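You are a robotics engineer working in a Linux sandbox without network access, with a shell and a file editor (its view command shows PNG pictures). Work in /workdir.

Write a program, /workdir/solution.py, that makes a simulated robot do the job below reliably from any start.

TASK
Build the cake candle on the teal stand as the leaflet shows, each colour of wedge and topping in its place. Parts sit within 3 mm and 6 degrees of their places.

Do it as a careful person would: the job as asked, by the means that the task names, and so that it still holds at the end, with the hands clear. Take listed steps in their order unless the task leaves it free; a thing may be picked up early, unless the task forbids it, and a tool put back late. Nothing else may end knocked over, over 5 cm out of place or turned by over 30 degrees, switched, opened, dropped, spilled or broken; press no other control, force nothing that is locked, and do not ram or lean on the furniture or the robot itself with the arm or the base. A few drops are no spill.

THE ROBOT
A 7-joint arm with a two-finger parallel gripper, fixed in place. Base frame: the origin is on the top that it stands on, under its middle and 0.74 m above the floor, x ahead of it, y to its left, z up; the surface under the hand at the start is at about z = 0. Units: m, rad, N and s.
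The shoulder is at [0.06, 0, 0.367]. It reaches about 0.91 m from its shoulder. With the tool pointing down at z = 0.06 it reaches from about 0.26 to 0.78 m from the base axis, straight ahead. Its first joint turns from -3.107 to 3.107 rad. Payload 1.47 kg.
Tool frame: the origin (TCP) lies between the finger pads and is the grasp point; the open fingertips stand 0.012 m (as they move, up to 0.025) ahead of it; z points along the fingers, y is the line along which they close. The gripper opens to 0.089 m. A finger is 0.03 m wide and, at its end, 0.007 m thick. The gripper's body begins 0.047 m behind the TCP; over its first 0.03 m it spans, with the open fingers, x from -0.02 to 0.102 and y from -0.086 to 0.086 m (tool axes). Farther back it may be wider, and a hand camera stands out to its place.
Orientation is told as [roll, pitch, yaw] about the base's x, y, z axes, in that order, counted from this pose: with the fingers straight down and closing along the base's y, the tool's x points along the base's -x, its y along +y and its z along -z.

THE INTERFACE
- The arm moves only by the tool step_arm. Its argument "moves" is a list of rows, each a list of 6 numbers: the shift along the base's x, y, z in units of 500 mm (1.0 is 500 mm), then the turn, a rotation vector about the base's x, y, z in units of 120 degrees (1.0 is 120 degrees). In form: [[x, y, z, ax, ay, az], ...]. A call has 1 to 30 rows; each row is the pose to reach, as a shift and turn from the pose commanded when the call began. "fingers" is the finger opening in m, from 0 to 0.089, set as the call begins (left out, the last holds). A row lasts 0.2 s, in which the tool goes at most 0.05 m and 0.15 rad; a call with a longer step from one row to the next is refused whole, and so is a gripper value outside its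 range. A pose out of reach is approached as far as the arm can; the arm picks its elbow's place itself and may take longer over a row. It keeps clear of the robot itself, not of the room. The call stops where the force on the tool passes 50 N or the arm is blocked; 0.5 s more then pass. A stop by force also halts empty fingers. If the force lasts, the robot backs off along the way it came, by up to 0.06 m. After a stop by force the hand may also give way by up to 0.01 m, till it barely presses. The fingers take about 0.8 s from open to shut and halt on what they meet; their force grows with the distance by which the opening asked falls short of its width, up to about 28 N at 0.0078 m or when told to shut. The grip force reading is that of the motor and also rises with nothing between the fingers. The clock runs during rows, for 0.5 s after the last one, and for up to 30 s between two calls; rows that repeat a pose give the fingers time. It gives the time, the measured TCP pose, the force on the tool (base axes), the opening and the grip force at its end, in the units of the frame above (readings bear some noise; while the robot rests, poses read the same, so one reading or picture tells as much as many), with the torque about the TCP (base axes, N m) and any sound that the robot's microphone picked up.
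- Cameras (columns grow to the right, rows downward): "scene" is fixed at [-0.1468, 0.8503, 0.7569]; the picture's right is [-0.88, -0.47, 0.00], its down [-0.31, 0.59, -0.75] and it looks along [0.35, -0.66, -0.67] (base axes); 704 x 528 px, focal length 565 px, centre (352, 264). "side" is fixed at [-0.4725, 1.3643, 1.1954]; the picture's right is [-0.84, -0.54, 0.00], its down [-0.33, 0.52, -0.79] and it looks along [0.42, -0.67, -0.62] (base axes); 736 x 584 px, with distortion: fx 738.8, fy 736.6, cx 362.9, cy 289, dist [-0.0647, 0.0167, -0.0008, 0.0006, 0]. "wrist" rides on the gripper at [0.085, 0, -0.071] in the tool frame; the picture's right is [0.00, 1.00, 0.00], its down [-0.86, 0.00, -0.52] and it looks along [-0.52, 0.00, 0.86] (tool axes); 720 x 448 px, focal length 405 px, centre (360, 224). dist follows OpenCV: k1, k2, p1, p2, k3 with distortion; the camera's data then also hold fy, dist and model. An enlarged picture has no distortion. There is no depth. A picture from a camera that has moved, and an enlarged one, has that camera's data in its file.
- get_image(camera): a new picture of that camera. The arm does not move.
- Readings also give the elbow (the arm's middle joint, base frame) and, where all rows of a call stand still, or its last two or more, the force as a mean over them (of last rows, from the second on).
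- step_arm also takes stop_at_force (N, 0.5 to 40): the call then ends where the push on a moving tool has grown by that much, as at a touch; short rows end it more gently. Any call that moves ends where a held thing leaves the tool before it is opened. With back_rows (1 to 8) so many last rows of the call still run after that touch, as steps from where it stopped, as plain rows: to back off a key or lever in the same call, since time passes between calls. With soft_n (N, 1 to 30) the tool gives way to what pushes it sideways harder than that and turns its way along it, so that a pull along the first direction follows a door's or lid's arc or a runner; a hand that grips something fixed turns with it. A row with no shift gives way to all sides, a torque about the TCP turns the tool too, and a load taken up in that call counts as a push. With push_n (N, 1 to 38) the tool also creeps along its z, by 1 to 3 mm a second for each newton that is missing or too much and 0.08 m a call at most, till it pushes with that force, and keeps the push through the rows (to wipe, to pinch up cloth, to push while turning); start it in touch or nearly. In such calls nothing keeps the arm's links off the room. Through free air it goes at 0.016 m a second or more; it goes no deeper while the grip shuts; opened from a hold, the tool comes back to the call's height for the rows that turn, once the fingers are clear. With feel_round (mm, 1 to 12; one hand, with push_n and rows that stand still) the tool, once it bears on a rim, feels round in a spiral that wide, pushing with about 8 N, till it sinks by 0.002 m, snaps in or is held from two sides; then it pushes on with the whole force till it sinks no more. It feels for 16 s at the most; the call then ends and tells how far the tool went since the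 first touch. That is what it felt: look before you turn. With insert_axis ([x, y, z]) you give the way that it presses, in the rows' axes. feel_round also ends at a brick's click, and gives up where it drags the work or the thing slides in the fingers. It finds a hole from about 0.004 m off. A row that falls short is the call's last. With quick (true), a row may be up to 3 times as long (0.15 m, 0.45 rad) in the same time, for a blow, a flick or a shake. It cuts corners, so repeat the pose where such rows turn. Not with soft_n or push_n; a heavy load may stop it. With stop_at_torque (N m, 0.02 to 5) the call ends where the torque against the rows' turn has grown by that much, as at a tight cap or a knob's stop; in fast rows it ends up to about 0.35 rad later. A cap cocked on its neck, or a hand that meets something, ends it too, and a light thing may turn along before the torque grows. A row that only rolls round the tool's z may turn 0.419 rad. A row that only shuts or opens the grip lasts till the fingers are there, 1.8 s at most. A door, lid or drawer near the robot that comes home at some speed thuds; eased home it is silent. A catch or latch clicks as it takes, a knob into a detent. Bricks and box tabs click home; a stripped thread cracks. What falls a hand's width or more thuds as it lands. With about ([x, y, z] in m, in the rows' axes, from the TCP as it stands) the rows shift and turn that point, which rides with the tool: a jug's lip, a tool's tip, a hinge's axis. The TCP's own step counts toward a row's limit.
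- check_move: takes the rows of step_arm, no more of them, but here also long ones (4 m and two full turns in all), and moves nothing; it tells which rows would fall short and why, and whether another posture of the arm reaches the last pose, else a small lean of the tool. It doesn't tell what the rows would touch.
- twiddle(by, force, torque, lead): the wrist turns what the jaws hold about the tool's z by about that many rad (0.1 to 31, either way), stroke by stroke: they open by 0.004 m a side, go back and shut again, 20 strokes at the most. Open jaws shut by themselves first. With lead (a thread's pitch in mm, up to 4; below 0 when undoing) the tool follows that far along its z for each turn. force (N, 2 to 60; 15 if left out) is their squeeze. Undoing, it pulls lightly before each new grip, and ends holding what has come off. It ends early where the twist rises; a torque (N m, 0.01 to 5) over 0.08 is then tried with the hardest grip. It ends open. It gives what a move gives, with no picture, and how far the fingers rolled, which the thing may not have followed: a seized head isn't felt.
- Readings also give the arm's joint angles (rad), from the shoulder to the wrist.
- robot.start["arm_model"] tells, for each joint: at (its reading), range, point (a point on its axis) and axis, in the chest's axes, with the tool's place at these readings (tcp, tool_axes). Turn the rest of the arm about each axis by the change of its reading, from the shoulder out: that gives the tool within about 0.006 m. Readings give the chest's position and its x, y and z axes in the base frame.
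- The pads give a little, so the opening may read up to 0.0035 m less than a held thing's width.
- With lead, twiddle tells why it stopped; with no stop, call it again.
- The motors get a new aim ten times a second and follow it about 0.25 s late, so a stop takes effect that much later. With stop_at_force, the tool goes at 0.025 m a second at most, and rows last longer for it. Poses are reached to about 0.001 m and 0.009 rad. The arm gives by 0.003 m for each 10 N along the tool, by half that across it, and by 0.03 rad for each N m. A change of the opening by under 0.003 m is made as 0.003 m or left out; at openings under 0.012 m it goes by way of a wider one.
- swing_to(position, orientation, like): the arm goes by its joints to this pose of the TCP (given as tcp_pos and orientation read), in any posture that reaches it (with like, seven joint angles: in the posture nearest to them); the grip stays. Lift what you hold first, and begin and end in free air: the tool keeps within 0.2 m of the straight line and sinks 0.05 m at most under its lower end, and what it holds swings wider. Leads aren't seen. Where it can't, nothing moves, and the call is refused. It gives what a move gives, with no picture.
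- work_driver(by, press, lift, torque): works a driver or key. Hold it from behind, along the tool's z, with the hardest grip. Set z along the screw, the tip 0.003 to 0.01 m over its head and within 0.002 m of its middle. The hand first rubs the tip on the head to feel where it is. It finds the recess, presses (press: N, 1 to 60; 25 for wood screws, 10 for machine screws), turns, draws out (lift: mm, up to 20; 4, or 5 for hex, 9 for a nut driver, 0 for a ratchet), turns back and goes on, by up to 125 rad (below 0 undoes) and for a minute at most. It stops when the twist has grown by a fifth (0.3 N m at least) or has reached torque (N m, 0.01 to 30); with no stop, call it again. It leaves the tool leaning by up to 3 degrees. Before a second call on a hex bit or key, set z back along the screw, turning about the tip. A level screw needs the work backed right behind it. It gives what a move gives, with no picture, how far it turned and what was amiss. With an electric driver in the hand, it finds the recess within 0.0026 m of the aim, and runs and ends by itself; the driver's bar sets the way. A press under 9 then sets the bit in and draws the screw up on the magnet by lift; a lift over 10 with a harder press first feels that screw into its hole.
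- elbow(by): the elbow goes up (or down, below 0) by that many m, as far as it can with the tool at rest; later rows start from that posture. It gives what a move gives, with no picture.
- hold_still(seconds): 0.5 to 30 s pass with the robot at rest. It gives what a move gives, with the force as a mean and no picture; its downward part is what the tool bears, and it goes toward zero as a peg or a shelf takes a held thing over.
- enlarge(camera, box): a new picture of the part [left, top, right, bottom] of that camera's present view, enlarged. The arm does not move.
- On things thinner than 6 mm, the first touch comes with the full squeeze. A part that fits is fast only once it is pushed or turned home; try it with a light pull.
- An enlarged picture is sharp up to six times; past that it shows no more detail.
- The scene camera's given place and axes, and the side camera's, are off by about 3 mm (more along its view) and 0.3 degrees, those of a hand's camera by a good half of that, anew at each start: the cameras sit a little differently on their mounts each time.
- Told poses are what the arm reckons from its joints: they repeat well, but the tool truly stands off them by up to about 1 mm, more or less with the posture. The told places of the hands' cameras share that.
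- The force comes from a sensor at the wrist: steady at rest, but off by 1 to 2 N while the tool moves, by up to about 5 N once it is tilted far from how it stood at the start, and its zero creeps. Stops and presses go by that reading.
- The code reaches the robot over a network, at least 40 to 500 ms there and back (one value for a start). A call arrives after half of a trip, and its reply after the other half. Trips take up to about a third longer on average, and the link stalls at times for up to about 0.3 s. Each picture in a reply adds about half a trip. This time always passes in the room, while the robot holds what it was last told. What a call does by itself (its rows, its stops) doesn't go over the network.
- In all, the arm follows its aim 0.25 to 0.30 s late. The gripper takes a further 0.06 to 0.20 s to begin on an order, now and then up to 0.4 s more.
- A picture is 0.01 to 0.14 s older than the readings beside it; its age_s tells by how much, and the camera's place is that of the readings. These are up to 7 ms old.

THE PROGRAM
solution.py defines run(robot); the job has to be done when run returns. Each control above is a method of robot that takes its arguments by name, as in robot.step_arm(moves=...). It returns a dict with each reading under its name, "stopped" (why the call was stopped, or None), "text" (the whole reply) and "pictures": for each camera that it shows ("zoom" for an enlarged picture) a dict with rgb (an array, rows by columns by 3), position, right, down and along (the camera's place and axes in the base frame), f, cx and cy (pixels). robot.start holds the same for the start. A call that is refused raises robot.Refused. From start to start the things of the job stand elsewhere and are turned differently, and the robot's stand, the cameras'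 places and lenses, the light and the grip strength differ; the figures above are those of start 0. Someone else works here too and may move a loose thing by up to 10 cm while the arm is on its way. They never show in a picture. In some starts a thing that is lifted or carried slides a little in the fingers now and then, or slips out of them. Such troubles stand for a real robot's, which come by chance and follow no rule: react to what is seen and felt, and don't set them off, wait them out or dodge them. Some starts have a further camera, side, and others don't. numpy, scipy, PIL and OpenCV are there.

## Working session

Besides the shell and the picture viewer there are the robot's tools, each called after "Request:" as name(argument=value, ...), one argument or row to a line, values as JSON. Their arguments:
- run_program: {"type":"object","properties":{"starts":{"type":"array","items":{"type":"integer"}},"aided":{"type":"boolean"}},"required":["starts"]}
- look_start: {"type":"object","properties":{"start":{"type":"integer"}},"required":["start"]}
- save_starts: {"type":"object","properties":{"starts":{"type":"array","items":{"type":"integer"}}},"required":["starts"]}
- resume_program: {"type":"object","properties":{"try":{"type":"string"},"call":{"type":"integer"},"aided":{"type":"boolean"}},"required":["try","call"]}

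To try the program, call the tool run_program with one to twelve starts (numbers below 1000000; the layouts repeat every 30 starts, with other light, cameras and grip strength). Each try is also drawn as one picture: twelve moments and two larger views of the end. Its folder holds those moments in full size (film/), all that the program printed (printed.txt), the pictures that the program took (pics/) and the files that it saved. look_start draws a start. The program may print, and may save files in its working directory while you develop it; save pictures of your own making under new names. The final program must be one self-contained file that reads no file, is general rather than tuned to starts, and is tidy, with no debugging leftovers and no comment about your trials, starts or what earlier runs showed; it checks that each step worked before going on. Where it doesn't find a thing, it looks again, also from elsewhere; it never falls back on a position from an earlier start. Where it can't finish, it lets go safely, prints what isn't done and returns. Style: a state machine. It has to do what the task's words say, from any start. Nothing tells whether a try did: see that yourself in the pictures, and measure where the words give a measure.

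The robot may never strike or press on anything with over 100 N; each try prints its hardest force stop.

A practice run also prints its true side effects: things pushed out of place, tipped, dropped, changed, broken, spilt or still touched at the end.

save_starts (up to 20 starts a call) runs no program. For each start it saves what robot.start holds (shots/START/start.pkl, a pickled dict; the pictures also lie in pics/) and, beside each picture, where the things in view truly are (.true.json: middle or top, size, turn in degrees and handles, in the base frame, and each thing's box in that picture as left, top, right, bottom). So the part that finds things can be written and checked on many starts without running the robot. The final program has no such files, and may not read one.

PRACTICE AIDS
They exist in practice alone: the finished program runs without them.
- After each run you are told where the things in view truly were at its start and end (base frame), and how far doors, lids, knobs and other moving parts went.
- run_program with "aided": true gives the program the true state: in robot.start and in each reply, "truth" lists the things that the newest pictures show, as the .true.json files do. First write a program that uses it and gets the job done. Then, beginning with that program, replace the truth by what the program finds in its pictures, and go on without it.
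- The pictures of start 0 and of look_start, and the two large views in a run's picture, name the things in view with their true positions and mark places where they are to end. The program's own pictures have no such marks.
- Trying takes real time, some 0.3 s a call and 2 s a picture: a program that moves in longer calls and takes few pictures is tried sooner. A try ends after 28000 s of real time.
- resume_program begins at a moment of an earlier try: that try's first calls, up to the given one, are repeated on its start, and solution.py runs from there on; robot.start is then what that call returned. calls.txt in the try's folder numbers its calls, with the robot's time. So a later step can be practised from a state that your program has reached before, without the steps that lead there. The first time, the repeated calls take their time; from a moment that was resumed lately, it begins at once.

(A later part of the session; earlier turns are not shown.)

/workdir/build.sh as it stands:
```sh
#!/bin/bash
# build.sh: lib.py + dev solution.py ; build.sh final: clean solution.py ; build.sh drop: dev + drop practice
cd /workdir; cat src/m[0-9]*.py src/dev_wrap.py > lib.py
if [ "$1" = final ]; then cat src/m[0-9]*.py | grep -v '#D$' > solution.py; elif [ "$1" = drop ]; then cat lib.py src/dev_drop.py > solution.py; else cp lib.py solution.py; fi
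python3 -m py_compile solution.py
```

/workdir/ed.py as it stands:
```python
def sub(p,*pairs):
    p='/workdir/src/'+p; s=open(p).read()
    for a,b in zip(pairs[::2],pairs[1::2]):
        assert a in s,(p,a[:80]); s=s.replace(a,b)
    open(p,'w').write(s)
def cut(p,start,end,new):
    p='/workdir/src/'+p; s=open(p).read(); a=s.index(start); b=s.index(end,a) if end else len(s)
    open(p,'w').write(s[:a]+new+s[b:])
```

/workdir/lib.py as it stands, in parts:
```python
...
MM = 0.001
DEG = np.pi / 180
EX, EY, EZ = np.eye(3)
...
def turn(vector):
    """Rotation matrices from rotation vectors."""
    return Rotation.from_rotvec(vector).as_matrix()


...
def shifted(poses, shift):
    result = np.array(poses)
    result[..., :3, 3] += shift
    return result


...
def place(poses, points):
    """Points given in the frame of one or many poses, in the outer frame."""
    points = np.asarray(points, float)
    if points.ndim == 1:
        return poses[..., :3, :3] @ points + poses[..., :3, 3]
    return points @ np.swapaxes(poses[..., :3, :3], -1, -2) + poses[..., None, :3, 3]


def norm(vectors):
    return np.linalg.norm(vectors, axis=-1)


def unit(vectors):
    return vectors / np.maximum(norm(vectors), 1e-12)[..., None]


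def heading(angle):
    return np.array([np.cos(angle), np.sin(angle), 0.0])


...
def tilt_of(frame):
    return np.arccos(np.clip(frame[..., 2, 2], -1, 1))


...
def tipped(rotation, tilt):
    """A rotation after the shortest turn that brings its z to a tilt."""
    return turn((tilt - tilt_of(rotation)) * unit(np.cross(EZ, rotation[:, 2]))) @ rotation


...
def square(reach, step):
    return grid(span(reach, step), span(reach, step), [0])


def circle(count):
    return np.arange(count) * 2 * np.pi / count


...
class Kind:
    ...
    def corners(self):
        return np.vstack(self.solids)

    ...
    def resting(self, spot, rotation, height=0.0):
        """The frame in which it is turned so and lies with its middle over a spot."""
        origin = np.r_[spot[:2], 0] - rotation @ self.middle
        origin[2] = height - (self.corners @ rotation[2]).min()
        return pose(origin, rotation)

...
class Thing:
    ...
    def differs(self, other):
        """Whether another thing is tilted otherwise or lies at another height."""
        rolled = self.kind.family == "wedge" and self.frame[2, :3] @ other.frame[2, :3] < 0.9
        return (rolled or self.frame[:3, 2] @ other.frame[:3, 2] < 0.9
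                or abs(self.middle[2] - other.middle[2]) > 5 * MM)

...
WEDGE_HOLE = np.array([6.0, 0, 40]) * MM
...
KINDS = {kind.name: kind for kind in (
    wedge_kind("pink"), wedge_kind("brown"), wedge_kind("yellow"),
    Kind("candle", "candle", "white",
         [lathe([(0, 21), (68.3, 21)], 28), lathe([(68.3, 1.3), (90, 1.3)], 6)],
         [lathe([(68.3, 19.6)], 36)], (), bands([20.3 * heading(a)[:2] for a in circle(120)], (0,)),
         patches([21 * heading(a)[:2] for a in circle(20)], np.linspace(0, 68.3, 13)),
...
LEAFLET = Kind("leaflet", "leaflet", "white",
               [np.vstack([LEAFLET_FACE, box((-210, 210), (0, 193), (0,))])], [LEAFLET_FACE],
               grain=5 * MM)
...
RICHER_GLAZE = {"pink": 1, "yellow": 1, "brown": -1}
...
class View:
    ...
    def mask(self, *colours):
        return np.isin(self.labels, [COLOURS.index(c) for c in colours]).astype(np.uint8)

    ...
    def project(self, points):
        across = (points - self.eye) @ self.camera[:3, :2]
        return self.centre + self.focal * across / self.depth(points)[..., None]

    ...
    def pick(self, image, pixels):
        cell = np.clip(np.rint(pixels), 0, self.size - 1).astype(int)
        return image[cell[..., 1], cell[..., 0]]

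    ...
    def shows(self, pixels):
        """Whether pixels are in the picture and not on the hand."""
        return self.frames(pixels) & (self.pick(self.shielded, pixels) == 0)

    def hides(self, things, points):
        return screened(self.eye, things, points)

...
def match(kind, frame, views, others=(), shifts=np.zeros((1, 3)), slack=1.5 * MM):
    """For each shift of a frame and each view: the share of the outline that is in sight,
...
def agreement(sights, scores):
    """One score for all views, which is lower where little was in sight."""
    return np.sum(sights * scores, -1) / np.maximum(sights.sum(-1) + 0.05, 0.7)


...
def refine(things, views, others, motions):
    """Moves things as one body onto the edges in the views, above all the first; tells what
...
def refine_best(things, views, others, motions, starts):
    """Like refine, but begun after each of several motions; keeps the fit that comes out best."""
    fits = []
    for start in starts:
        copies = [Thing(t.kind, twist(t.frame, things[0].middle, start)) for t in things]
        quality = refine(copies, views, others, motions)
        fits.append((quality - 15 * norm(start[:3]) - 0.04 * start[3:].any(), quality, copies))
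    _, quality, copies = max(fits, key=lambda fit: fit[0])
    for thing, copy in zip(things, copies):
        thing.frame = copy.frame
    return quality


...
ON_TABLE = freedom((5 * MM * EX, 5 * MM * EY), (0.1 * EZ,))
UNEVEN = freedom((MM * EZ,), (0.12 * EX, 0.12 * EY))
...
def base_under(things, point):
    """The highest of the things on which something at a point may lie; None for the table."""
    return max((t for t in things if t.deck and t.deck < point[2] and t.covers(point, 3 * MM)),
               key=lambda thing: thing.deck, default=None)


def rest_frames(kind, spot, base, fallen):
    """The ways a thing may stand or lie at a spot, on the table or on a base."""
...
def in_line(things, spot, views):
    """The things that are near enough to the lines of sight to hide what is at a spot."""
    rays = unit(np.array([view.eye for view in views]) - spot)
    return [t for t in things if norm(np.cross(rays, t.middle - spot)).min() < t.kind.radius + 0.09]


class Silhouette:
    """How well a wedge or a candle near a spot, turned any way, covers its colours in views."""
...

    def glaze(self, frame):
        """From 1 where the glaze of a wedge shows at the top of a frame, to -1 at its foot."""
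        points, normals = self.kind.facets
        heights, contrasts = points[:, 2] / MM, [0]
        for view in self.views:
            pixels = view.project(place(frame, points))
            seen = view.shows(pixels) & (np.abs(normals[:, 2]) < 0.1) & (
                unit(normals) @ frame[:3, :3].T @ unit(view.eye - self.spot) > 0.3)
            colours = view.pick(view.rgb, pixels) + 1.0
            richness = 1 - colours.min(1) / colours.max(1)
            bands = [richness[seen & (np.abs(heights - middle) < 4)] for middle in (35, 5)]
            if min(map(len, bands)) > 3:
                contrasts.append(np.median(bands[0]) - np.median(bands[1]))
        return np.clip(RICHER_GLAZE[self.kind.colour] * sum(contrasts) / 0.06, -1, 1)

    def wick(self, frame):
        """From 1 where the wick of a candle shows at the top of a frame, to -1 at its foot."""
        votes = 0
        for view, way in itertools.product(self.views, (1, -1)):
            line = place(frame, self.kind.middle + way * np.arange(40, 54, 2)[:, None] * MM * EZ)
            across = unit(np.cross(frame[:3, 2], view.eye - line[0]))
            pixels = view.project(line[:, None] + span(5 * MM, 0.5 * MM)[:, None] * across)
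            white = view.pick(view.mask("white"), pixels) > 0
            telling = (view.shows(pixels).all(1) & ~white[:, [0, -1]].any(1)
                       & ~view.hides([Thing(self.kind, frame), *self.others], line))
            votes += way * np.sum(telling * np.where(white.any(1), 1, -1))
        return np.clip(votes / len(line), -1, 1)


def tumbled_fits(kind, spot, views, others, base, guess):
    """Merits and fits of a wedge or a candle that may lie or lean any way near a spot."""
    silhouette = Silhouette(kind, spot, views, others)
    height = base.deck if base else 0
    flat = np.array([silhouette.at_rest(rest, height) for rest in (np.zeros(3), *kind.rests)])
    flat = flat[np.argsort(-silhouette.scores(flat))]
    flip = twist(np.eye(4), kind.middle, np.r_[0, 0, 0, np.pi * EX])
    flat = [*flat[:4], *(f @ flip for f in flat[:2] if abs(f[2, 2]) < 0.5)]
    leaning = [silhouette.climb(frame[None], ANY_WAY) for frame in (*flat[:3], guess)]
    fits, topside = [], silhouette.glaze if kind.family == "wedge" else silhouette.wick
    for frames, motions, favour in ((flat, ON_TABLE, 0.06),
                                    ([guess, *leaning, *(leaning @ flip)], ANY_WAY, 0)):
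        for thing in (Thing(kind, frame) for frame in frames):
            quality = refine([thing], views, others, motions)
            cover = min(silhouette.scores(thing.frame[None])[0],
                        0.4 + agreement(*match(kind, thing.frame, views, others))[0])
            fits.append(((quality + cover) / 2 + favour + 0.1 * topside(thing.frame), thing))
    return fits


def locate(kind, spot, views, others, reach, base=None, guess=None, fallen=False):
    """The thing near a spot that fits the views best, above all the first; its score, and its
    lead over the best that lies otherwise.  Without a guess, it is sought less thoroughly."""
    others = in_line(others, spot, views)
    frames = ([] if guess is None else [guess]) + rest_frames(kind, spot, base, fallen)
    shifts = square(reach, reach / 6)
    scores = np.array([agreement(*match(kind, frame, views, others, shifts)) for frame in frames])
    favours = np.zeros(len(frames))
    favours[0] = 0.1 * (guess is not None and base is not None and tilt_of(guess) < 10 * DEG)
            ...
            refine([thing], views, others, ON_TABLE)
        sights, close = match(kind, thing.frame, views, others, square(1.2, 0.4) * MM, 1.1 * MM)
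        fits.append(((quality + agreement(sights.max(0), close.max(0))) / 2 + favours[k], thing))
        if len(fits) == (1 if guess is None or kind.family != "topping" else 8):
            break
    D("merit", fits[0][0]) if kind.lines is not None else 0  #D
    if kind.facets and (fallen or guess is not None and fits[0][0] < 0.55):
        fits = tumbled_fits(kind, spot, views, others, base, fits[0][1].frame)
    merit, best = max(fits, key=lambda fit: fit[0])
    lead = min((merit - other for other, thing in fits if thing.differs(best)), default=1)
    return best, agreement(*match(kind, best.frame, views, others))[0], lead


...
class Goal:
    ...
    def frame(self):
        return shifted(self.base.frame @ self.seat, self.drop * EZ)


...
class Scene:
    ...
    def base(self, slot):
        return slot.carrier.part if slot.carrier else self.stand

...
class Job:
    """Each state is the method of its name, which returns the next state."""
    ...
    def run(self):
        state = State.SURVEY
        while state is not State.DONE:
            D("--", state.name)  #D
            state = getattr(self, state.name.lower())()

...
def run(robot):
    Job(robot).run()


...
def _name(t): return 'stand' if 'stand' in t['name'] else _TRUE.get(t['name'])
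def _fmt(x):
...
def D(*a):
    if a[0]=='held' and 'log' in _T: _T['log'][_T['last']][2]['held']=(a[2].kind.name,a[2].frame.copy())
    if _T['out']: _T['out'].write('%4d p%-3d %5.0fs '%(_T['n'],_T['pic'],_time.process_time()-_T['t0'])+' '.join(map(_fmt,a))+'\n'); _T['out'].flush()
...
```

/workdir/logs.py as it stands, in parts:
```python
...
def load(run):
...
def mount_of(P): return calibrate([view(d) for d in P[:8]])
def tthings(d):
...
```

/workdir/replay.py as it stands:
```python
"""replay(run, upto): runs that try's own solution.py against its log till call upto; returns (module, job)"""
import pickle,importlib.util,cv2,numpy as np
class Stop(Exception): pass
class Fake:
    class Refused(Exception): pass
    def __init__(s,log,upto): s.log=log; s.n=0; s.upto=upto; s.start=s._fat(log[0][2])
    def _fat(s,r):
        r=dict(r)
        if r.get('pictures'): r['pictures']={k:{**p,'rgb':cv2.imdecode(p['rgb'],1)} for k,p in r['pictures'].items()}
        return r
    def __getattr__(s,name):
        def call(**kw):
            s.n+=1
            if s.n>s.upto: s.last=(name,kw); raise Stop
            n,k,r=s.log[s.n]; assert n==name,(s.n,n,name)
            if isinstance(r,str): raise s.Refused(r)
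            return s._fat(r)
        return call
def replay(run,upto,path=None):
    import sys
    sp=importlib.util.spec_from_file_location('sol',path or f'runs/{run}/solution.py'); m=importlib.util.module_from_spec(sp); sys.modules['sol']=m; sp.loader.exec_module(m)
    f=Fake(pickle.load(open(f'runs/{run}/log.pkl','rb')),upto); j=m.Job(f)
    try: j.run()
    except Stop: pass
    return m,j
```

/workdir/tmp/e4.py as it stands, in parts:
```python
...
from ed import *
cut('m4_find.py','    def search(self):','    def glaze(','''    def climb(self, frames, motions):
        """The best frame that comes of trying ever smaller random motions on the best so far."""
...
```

```bash
cd /workdir && cat > tmp/r348.py <<'E'
import sys; sys.path.insert(0,'/workdir')
from replay import *
import importlib.util
sp=importlib.util.spec_from_file_location('sol','runs/025_start348/solution.py'); m=importlib.util.module_from_spec(sp); sys.modules['sol']=m; sp.loader.exec_module(m)
f=Fake(pickle.load(open('runs/025_start348/log.pkl','rb')),60); j=m.Job(f); old=m.locate; oldref=m.refine
def loc(kind,spot,views,others,reach,base=None,guess=None,fallen=False):
    if f.n==60 and guess is not None:
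        O=m.in_line(others,spot,views); print('guess',m._fmt(m.Thing(kind,guess)),[o.kind.name for o in O])
        frames=[guess]+m.rest_frames(kind,spot,base,fallen); sh=m.square(reach,reach/6)
        sc=np.array([m.agreement(*m.match(kind,fr,views,O,sh)) for fr in frames]); print(sc.max(1).round(2)[:1],np.sort(sc.max(1)).round(2)[-3:],sc[0,len(sh)//2].round(2),sh[sc[0]>sc[0].max()-.02]*1e3)
        def ref(T,*a,**k):
            b=m._fmt(T[0]); q=oldref(T,*a,**k); print('  refine',b,'->',m._fmt(T[0]),round(q,2)); return q
        m.refine=ref; m.tumbled_fits=lambda *a:(_ for _ in ()).throw(Stop())
    return old(kind,spot,views,others,reach,base,guess,fallen)
m.locate=loc
try: j.run()
except Stop: pass
E
python3 tmp/r348.py
cat > tmp/mkset.py <<'E'
import sys,glob; sys.path.insert(0,'/workdir')
from logs import *
from lib import _name
out=[]; rng=np.random.default_rng(0)
for r in sorted(glob.glob('runs/01[1-9]*')+glob.glob('runs/02[3-5]*')):
    try: P=[d for d in load(r[5:]) if d['cam']=='wrist']
    except Exception: continue
    if not P or not any(d['truth'] for d in P): continue
    M=None; seen={}
    for d in P:
        for k,t in enumerate(d['truth']):
            n=_name(t)
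            if not n or 'wedge' not in n: continue
            c=np.array(t['centre']); eye=np.array(d['raw']['position']); ax=np.array([d['raw'][a] for a in('right','down','along')]); l=ax@(c-eye)
            if c[2]>.1 or norm(c-d['tool'][:3,3])<.045 or not(.1<l[2]<.36 and abs(l[0])<.6*l[2] and -.4*l[2]<l[1]<.2*l[2]): continue
            cat='tumbled' if t['tilt']>25 else 'cake' if .05<c[2]<.058 else 'table' if c[2]<.026 else None
            key=(cat,n,tuple(np.round(c/.02)))
            if cat is None or seen.get(key,0)>=3 or (cat!='tumbled' and rng.random()>(.012 if 'brown' in n else .004)*(1 if cat=='cake' else 2)*(8 if '348' in r and 'brown' in n and cat=='cake' else 1)): continue
            seen[key]=seen.get(key,0)+1
            if M is None: M=mount_of(P)
            out.append(dict(run=r[5:],d=d,k=k,cat=cat,name=n,M=M))
pickle.dump(out,open('tmp/wset.pkl','wb'))
import collections; print(collections.Counter((o['cat'],o['name']) for o in out))
E
python3 tmp/mkset.py
```

```text
guess <brown wedge [502, -222, 54] t0 y-75> ['robot', 'leaflet', 'stand', 'rack', 'pink wedge', 'pink wedge', 'blueberry', 'blueberry', 'cream swirl']
[0.78] [0.68 0.77 0.78] 0.44 [[-4.5 -1.5  0. ]]
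  refine <brown wedge [497, -223, 54] t0 y-75> -> <brown wedge [495, -224, 54] t4 y-75> 0.36
Counter({('cake', 'brown wedge'): 47, ('tumbled', 'brown wedge'): 42, ('cake', 'yellow wedge'): 20, ('cake', 'pink wedge'): 20, ('table', 'brown wedge'): 19, ('tumbled', 'pink wedge'): 18, ('tumbled', 'yellow wedge'): 14, ('table', 'yellow wedge'): 6, ('table', 'pink wedge'): 1})
```

```bash
cd /workdir && cat > tmp/wtest.py <<'E'
import sys,collections; sys.path.insert(0,'/workdir')
from logs import *
from lib import _name
S=pickle.load(open('tmp/wset.pkl','rb')); res=[]
for i,o in list(enumerate(S))[int(sys.argv[1])::2]:
    d=o['d']; v=view(d,o['M']); t=d['truth'][o['k']]; c=np.array(t['centre']); T=tthings(d); kind=KINDS[o['name']]
    me=min((x for x in T if x.kind is kind),key=lambda x:norm(x.middle-c)); O=[x for x in T if x is not me and x.kind is not LEAFLET and x.tilt<20]
    rng=np.random.default_rng(i); off=np.r_[rng.normal(0,.003,2),0]; base=base_under(O,c)
    def judge(th,score):
        cc=place(th.frame,(kind.corners.min(0)+kind.corners.max(0))/2); return (abs(tilt_of(th.frame)/DEG-t['tilt'])<25,norm(cc-c)*1e3,score)
    a=judge(*locate(kind,c+off,[v],O,15*MM,base,None,True)[:2]); b=None
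    if o['cat']!='tumbled': g=shifted(me.frame,off/2.5); b=judge(*locate(kind,Thing(kind,g).middle,[v],O,9*MM,base,g,False)[:2])
    res.append((i,o['cat'],o['name'],a,b))
pickle.dump(res,open(f'tmp/wres{sys.argv[1]}.pkl','wb'))
E
cat > tmp/wrun.sh <<'E'
export OMP_NUM_THREADS=1; cd /workdir; (python3 tmp/wtest.py 0 & python3 tmp/wtest.py 1; wait); python3 - <<'F'
import pickle,numpy as np
R=sum((pickle.load(open(f'tmp/wres{k}.pkl','rb')) for k in (0,1)),[])
for cat in ('cake','table','tumbled'):
  for br in (1,0):
    X=[r for r in R if r[1]==cat and ('brown' in r[2])==br]; B=[r[4] for r in X if r[4]]
    print(cat,'brown' if br else 'other',len(X),'| fallen: right %d, right&near %d, &accepted %d'%(sum(r[3][0] for r in X),sum(r[3][0] and r[3][1]<8 for r in X),sum(r[3][0] and r[3][1]<8 and r[3][2]>.5 for r in X)),'| guess: right %d, <2.5mm %d, median %.1f'%(sum(b[0] for b in B),sum(b[1]<2.5 for b in B),np.median([b[1] for b in B])) if B else '')
F
E
bash tmp/wrun.sh
python3 - <<'E'
from ed import *
cut('m4_find.py','    def glaze(self, frame):','    def wick(self, frame):','''    def glaze(self, frame):
        """From 1 where the glaze of a wedge shows at the top of a frame, to -1 at its foot."""
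        points, normals = self.kind.facets
        heights, contrasts = points[:, 2] / MM, [0]
        for view in self.views:
            pixels = view.project(place(frame, points))
            seen = view.shows(pixels) & (np.abs(normals[:, 2]) < 0.1) & (
                unit(normals) @ frame[:3, :3].T @ unit(view.eye - self.spot) > 0.3)
            seen &= ~view.hides(self.others, place(frame, points))
            seen &= view.pick(view.mask("teal", "black"), pixels) == 0
            colours = view.pick(view.rgb, pixels) + 1.0
            richness = 1 - colours.min(1) / colours.max(1)
            bands = [richness[seen & (np.abs(heights - middle) < 4)] for middle in (35, 5)]
            if min(map(len, bands)) > 3:
                contrasts.append(np.median(bands[0]) - np.median(bands[1]))
        return np.clip(RICHER_GLAZE[self.kind.colour] * sum(contrasts) / 0.06, -1, 1)

    def hole(self, frame):
        """From 1 where the hole of a wedge shows in the top of a frame and not in its foot,
        to -1 the other way round."""
        votes = 0
        for view, way in itertools.product(self.views, (1, -1)):
            mouths = place(frame, square(4 * MM, 2 * MM) + WEDGE_HOLE * (1, 1, way > 0))
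            rims = mouths[:, None] + 8 * MM * np.array([frame[:3, :3] @ heading(a)
                                                        for a in circle(8)])
            if (way * unit(view.eye - self.spot) @ frame[:3, 2] > 0.5
                    and view.shows(view.project(rims)).all()
                    and not view.hides(self.others, mouths).any()):
                rim, mouth = (view.pick(view.rgb[..., 1], view.project(points)) + 4.0
                              for points in (rims, mouths))
                darkness = np.log(np.sort(rim)[:, 1] / mouth).max()
                votes += way * np.clip((darkness - 0.2) / 0.1, -1, 1)
        return np.clip(votes, -1, 1)

    def topside(self, frame):
        """How clearly its top shows at the top of a frame; below 0 where it shows at the foot."""
        if self.kind.family == "wedge":
            return self.glaze(frame) + self.hole(frame)
        return self.wick(frame)

''')
sub('m4_find.py','''    fits, topside = [], silhouette.glaze if kind.family == "wedge" else silhouette.wick
''','''    fits = []
''','''            fits.append(((quality + cover) / 2 + favour + 0.1 * topside(thing.frame), thing))
''','''            merit = (quality + cover) / 2 + favour + 0.1 * silhouette.topside(thing.frame)
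            fits.append((merit, thing))
''')
cut('m4_find.py','def locate(kind, spot,','    merit, best = max(fits','''def fit_resting(thing, views, others, base):
    """Refine a thing that rests on the table or on a base; how well it then fits the views."""
    kind, motions = thing.kind, ON_TABLE
    if base and (kind.family == "wedge" or not thing.upright):
        motions = np.hstack([ON_TABLE, UNEVEN * (0.4 if thing.upright else 1)])
    quality = refine([thing], views, others, motions)
    if base and tilt_of(thing.frame) < 3.5 * DEG and kind.family == "wedge":
        thing.frame = kind.resting(thing.middle, tipped(thing.frame[:3, :3], 0), base.deck)
        refine([thing], views, others, ON_TABLE)
    sights, close = match(kind, thing.frame, views, others, square(1.2, 0.4) * MM, 1.1 * MM)
    return (quality + agreement(sights.max(0), close.max(0))) / 2


def locate(kind, spot, views, others, reach, base=None, guess=None, fallen=False):
    """The thing near a spot that fits the views best, above all the first; its score, and its
    lead over the best that lies otherwise.  Without a guess, it is sought less thoroughly."""
    others = in_line(others, spot, views)
    frames = ([] if guess is None else [guess]) + rest_frames(kind, spot, base, fallen)
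    shifts = square(reach, reach / 6)
    scores = np.array([agreement(*match(kind, frame, views, others, shifts)) for frame in frames])
    favours = np.zeros(len(frames))
    favours[0] = 0.1 * (guess is not None and base is not None and tilt_of(guess) < 10 * DEG)
    tried, fits = [], []
    for k in np.argsort(-scores.max(1) - favours, kind="stable"):
        thing = Thing(kind, shifted(frames[k], shifts[scores[k] > scores[k].max() - 0.02].mean(0)))
        if not all(thing.differs(other) for other in tried):
            continue
        tried.append(Thing(kind, thing.frame))
        fits.append((fit_resting(thing, views, others, base) + favours[k], thing))
        if len(fits) == (1 if guess is None or kind.family != "topping" else 8):
            break
    if kind.facets and guess is not None and not fallen:
        unmoved = Thing(kind, guess)
        fits.append((fit_resting(unmoved, views, others, base) + favours[0], unmoved))
    merit, best = max(fits, key=lambda fit: fit[0])
    D("merit", merit) if kind.lines is not None else 0  #D
    if kind.facets and (fallen or guess is not None and merit < 0.55):
        fits = tumbled_fits(kind, spot, views, others, base, best.frame)
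''')
E
./build.sh; echo; bash tmp/wrun.sh
```

```text
cake brown 47 | fallen: right 26, right&near 23, &accepted 20 | guess: right 43, <2.5mm 40, median 1.3
cake other 40 | fallen: right 35, right&near 35, &accepted 34 | guess: right 40, <2.5mm 35, median 1.0
table brown 19 | fallen: right 18, right&near 18, &accepted 18 | guess: right 19, <2.5mm 18, median 1.5
table other 7 | fallen: right 7, right&near 7, &accepted 7 | guess: right 7, <2.5mm 7, median 1.4
tumbled brown 42 | fallen: right 42, right&near 41, &accepted 38 
tumbled other 32 | fallen: right 32, right&near 32, &accepted 32 

cake brown 47 | fallen: right 36, right&near 34, &accepted 30 | guess: right 44, <2.5mm 40, median 1.3
cake other 40 | fallen: right 39, right&near 39, &accepted 39 | guess: right 40, <2.5mm 36, median 1.0
table brown 19 | fallen: right 19, right&near 19, &accepted 19 | guess: right 19, <2.5mm 18, median 1.3
table other 7 | fallen: right 7, right&near 7, &accepted 7 | guess: right 7, <2.5mm 7, median 1.4
tumbled brown 42 | fallen: right 42, right&near 41, &accepted 38 
tumbled other 32 | fallen: right 32, right&near 32, &accepted 32 
```

```bash
cd /workdir && cat > tmp/wprior.py <<'E'
import sys; sys.path.insert(0,'/workdir')
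from logs import *
import lib
S=pickle.load(open('tmp/wset.pkl','rb')); R={r[0]:r for r in sum((pickle.load(open(f'tmp/wres{k}.pkl','rb')) for k in (0,1)),[])}
rows=[]
for i,o in enumerate(S):
    d=o['d']; v=view(d,o['M']); t=d['truth'][o['k']]; c=np.array(t['centre']); T=tthings(d); kind=KINDS[o['name']]
    me=min((x for x in T if x.kind is kind),key=lambda x:norm(x.middle-c)); O=in_line([x for x in T if x is not me and x.kind is not LEAFLET and x.tilt<20],c,[v]); base=base_under(O,c)
    rng=np.random.default_rng(i); off=np.r_[rng.normal(0,.003,2),0]
    g=shifted(me.frame,off/2.5) if o['cat']!='tumbled' else kind.resting(c,turn(t['yaw']*DEG*EZ),base.deck if base else 0)
    th=Thing(kind,g); m=fit_resting(th,[v],O,base); s,a=match(kind,th.frame,[v],O); ag=agreement(s,a)[0]; h=Silhouette(kind,c,[v],O).hole(th.frame)
    rows.append((o['cat'],m,ag,h))
    if R[i][4] and (not R[i][4][0] or R[i][4][1]>3): print(i,o['run'],d['n'],o['name'],'merit %.2f agree %.2f sight %.2f hole %.1f'%(m,ag,s[0,0],h),'result',R[i][4][0],round(R[i][4][1],1))
for cat in ('cake','table','tumbled'):
    X=np.array([r[1:] for r in rows if r[0]==cat]); print(cat,np.percentile(X,[0,5,25,50,75,95,100],axis=0).T.round(2).tolist())
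E
python3 tmp/wprior.py
```

```text
13 013_start106 99 brown wedge merit 0.00 agree 0.00 sight 0.00 hole 0.0 result False 20.8
26 015_start131 269 brown wedge merit 0.44 agree 0.22 sight 0.23 hole 0.0 result False 13.7
40 016_start50 234 pink wedge merit 0.69 agree 0.76 sight 0.58 hole 0.0 result True 12.0
54 016_start59 49 brown wedge merit 0.80 agree 0.94 sight 1.00 hole 1.0 result True 3.4
135 018_start85 526 brown wedge merit 0.32 agree 0.14 sight 0.15 hole 0.0 result True 4.9
159 024_start242 202 pink wedge merit 0.19 agree -0.04 sight 0.73 hole 1.0 result True 4.4
161 024_start243 71 brown wedge merit 0.13 agree 0.00 sight 0.00 hole 0.0 result True 26.1
169 024_start245 229 brown wedge merit 0.25 agree 0.16 sight 0.17 hole 0.0 result False 17.5
cake [[0.0, 0.34, 0.71, 0.85, 0.91, 0.94, 0.95], [-0.04, 0.16, 0.66, 0.85, 0.92, 0.94, 0.94], [0.0, 0.0, 0.0, 0.0, 1.0, 1.0, 1.0]]
table [[0.72, 0.73, 0.79, 0.83, 0.87, 0.91, 0.92], [0.89, 0.92, 0.93, 0.94, 0.94, 0.94, 0.94], [1.0, 1.0, 1.0, 1.0, 1.0, 1.0, 1.0]]
tumbled [[0.09, 0.1, 0.17, 0.21, 0.24, 0.32, 0.34], [-0.02, 0.07, 0.17, 0.27, 0.31, 0.45, 0.51], [-1.0, -1.0, -1.0, -0.81, 1.0, 1.0, 1.0]]
```

```bash
cd /workdir && ls && wc -l src/* && cat build.sh
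```

```text
__pycache__
base0.py
bias.py
build.sh
cakefv.py
colstat.py
colstat2.py
data.py
dev.py
diffstat.py
ed.py
endcheck.py
endstat.py
exp1.py
exp2.py
exp3.py
findtest.py
fingercal.py
geo.py
handview.py
heldfit.py
heldfv.py
heldstat.py
heldview.py
lab.py
layouts.py
leaf.py
lib.py
logs.py
look1.py
lying.py
mkexp.py
mont.py
ov.py
pics
plan.py
plantest.py
plotlay.py
racktest.py
rd.py
replay.py
rim.py
runs
score.py
shots
solution.py
src
st.py
start0
stripes.py
synth.py
t18.py
t18b.py
tmp
topeps.py
topeval.py
topeval2.py
topexp.py
toplab.py
tops.py
topview.py
tr.py
truth.py
v2.py
    26 src/dev_drop.py
    53 src/dev_wrap.py
   421 src/m1_shapes.py
   167 src/m2_arm.py
   340 src/m3_view.py
   432 src/m4_find.py
   389 src/m5_plan.py
   404 src/m6_scene.py
   461 src/m7_job.py
  2693 total
#!/bin/bash
# build.sh: lib.py + dev solution.py ; build.sh final: clean solution.py ; build.sh drop: dev + drop practice
cd /workdir; cat src/m[0-9]*.py src/dev_wrap.py > lib.py
if [ "$1" = final ]; then cat src/m[0-9]*.py | grep -v '#D$' > solution.py; elif [ "$1" = drop ]; then cat lib.py src/dev_drop.py > solution.py; else cp lib.py solution.py; fi
python3 -m py_compile solution.py
```

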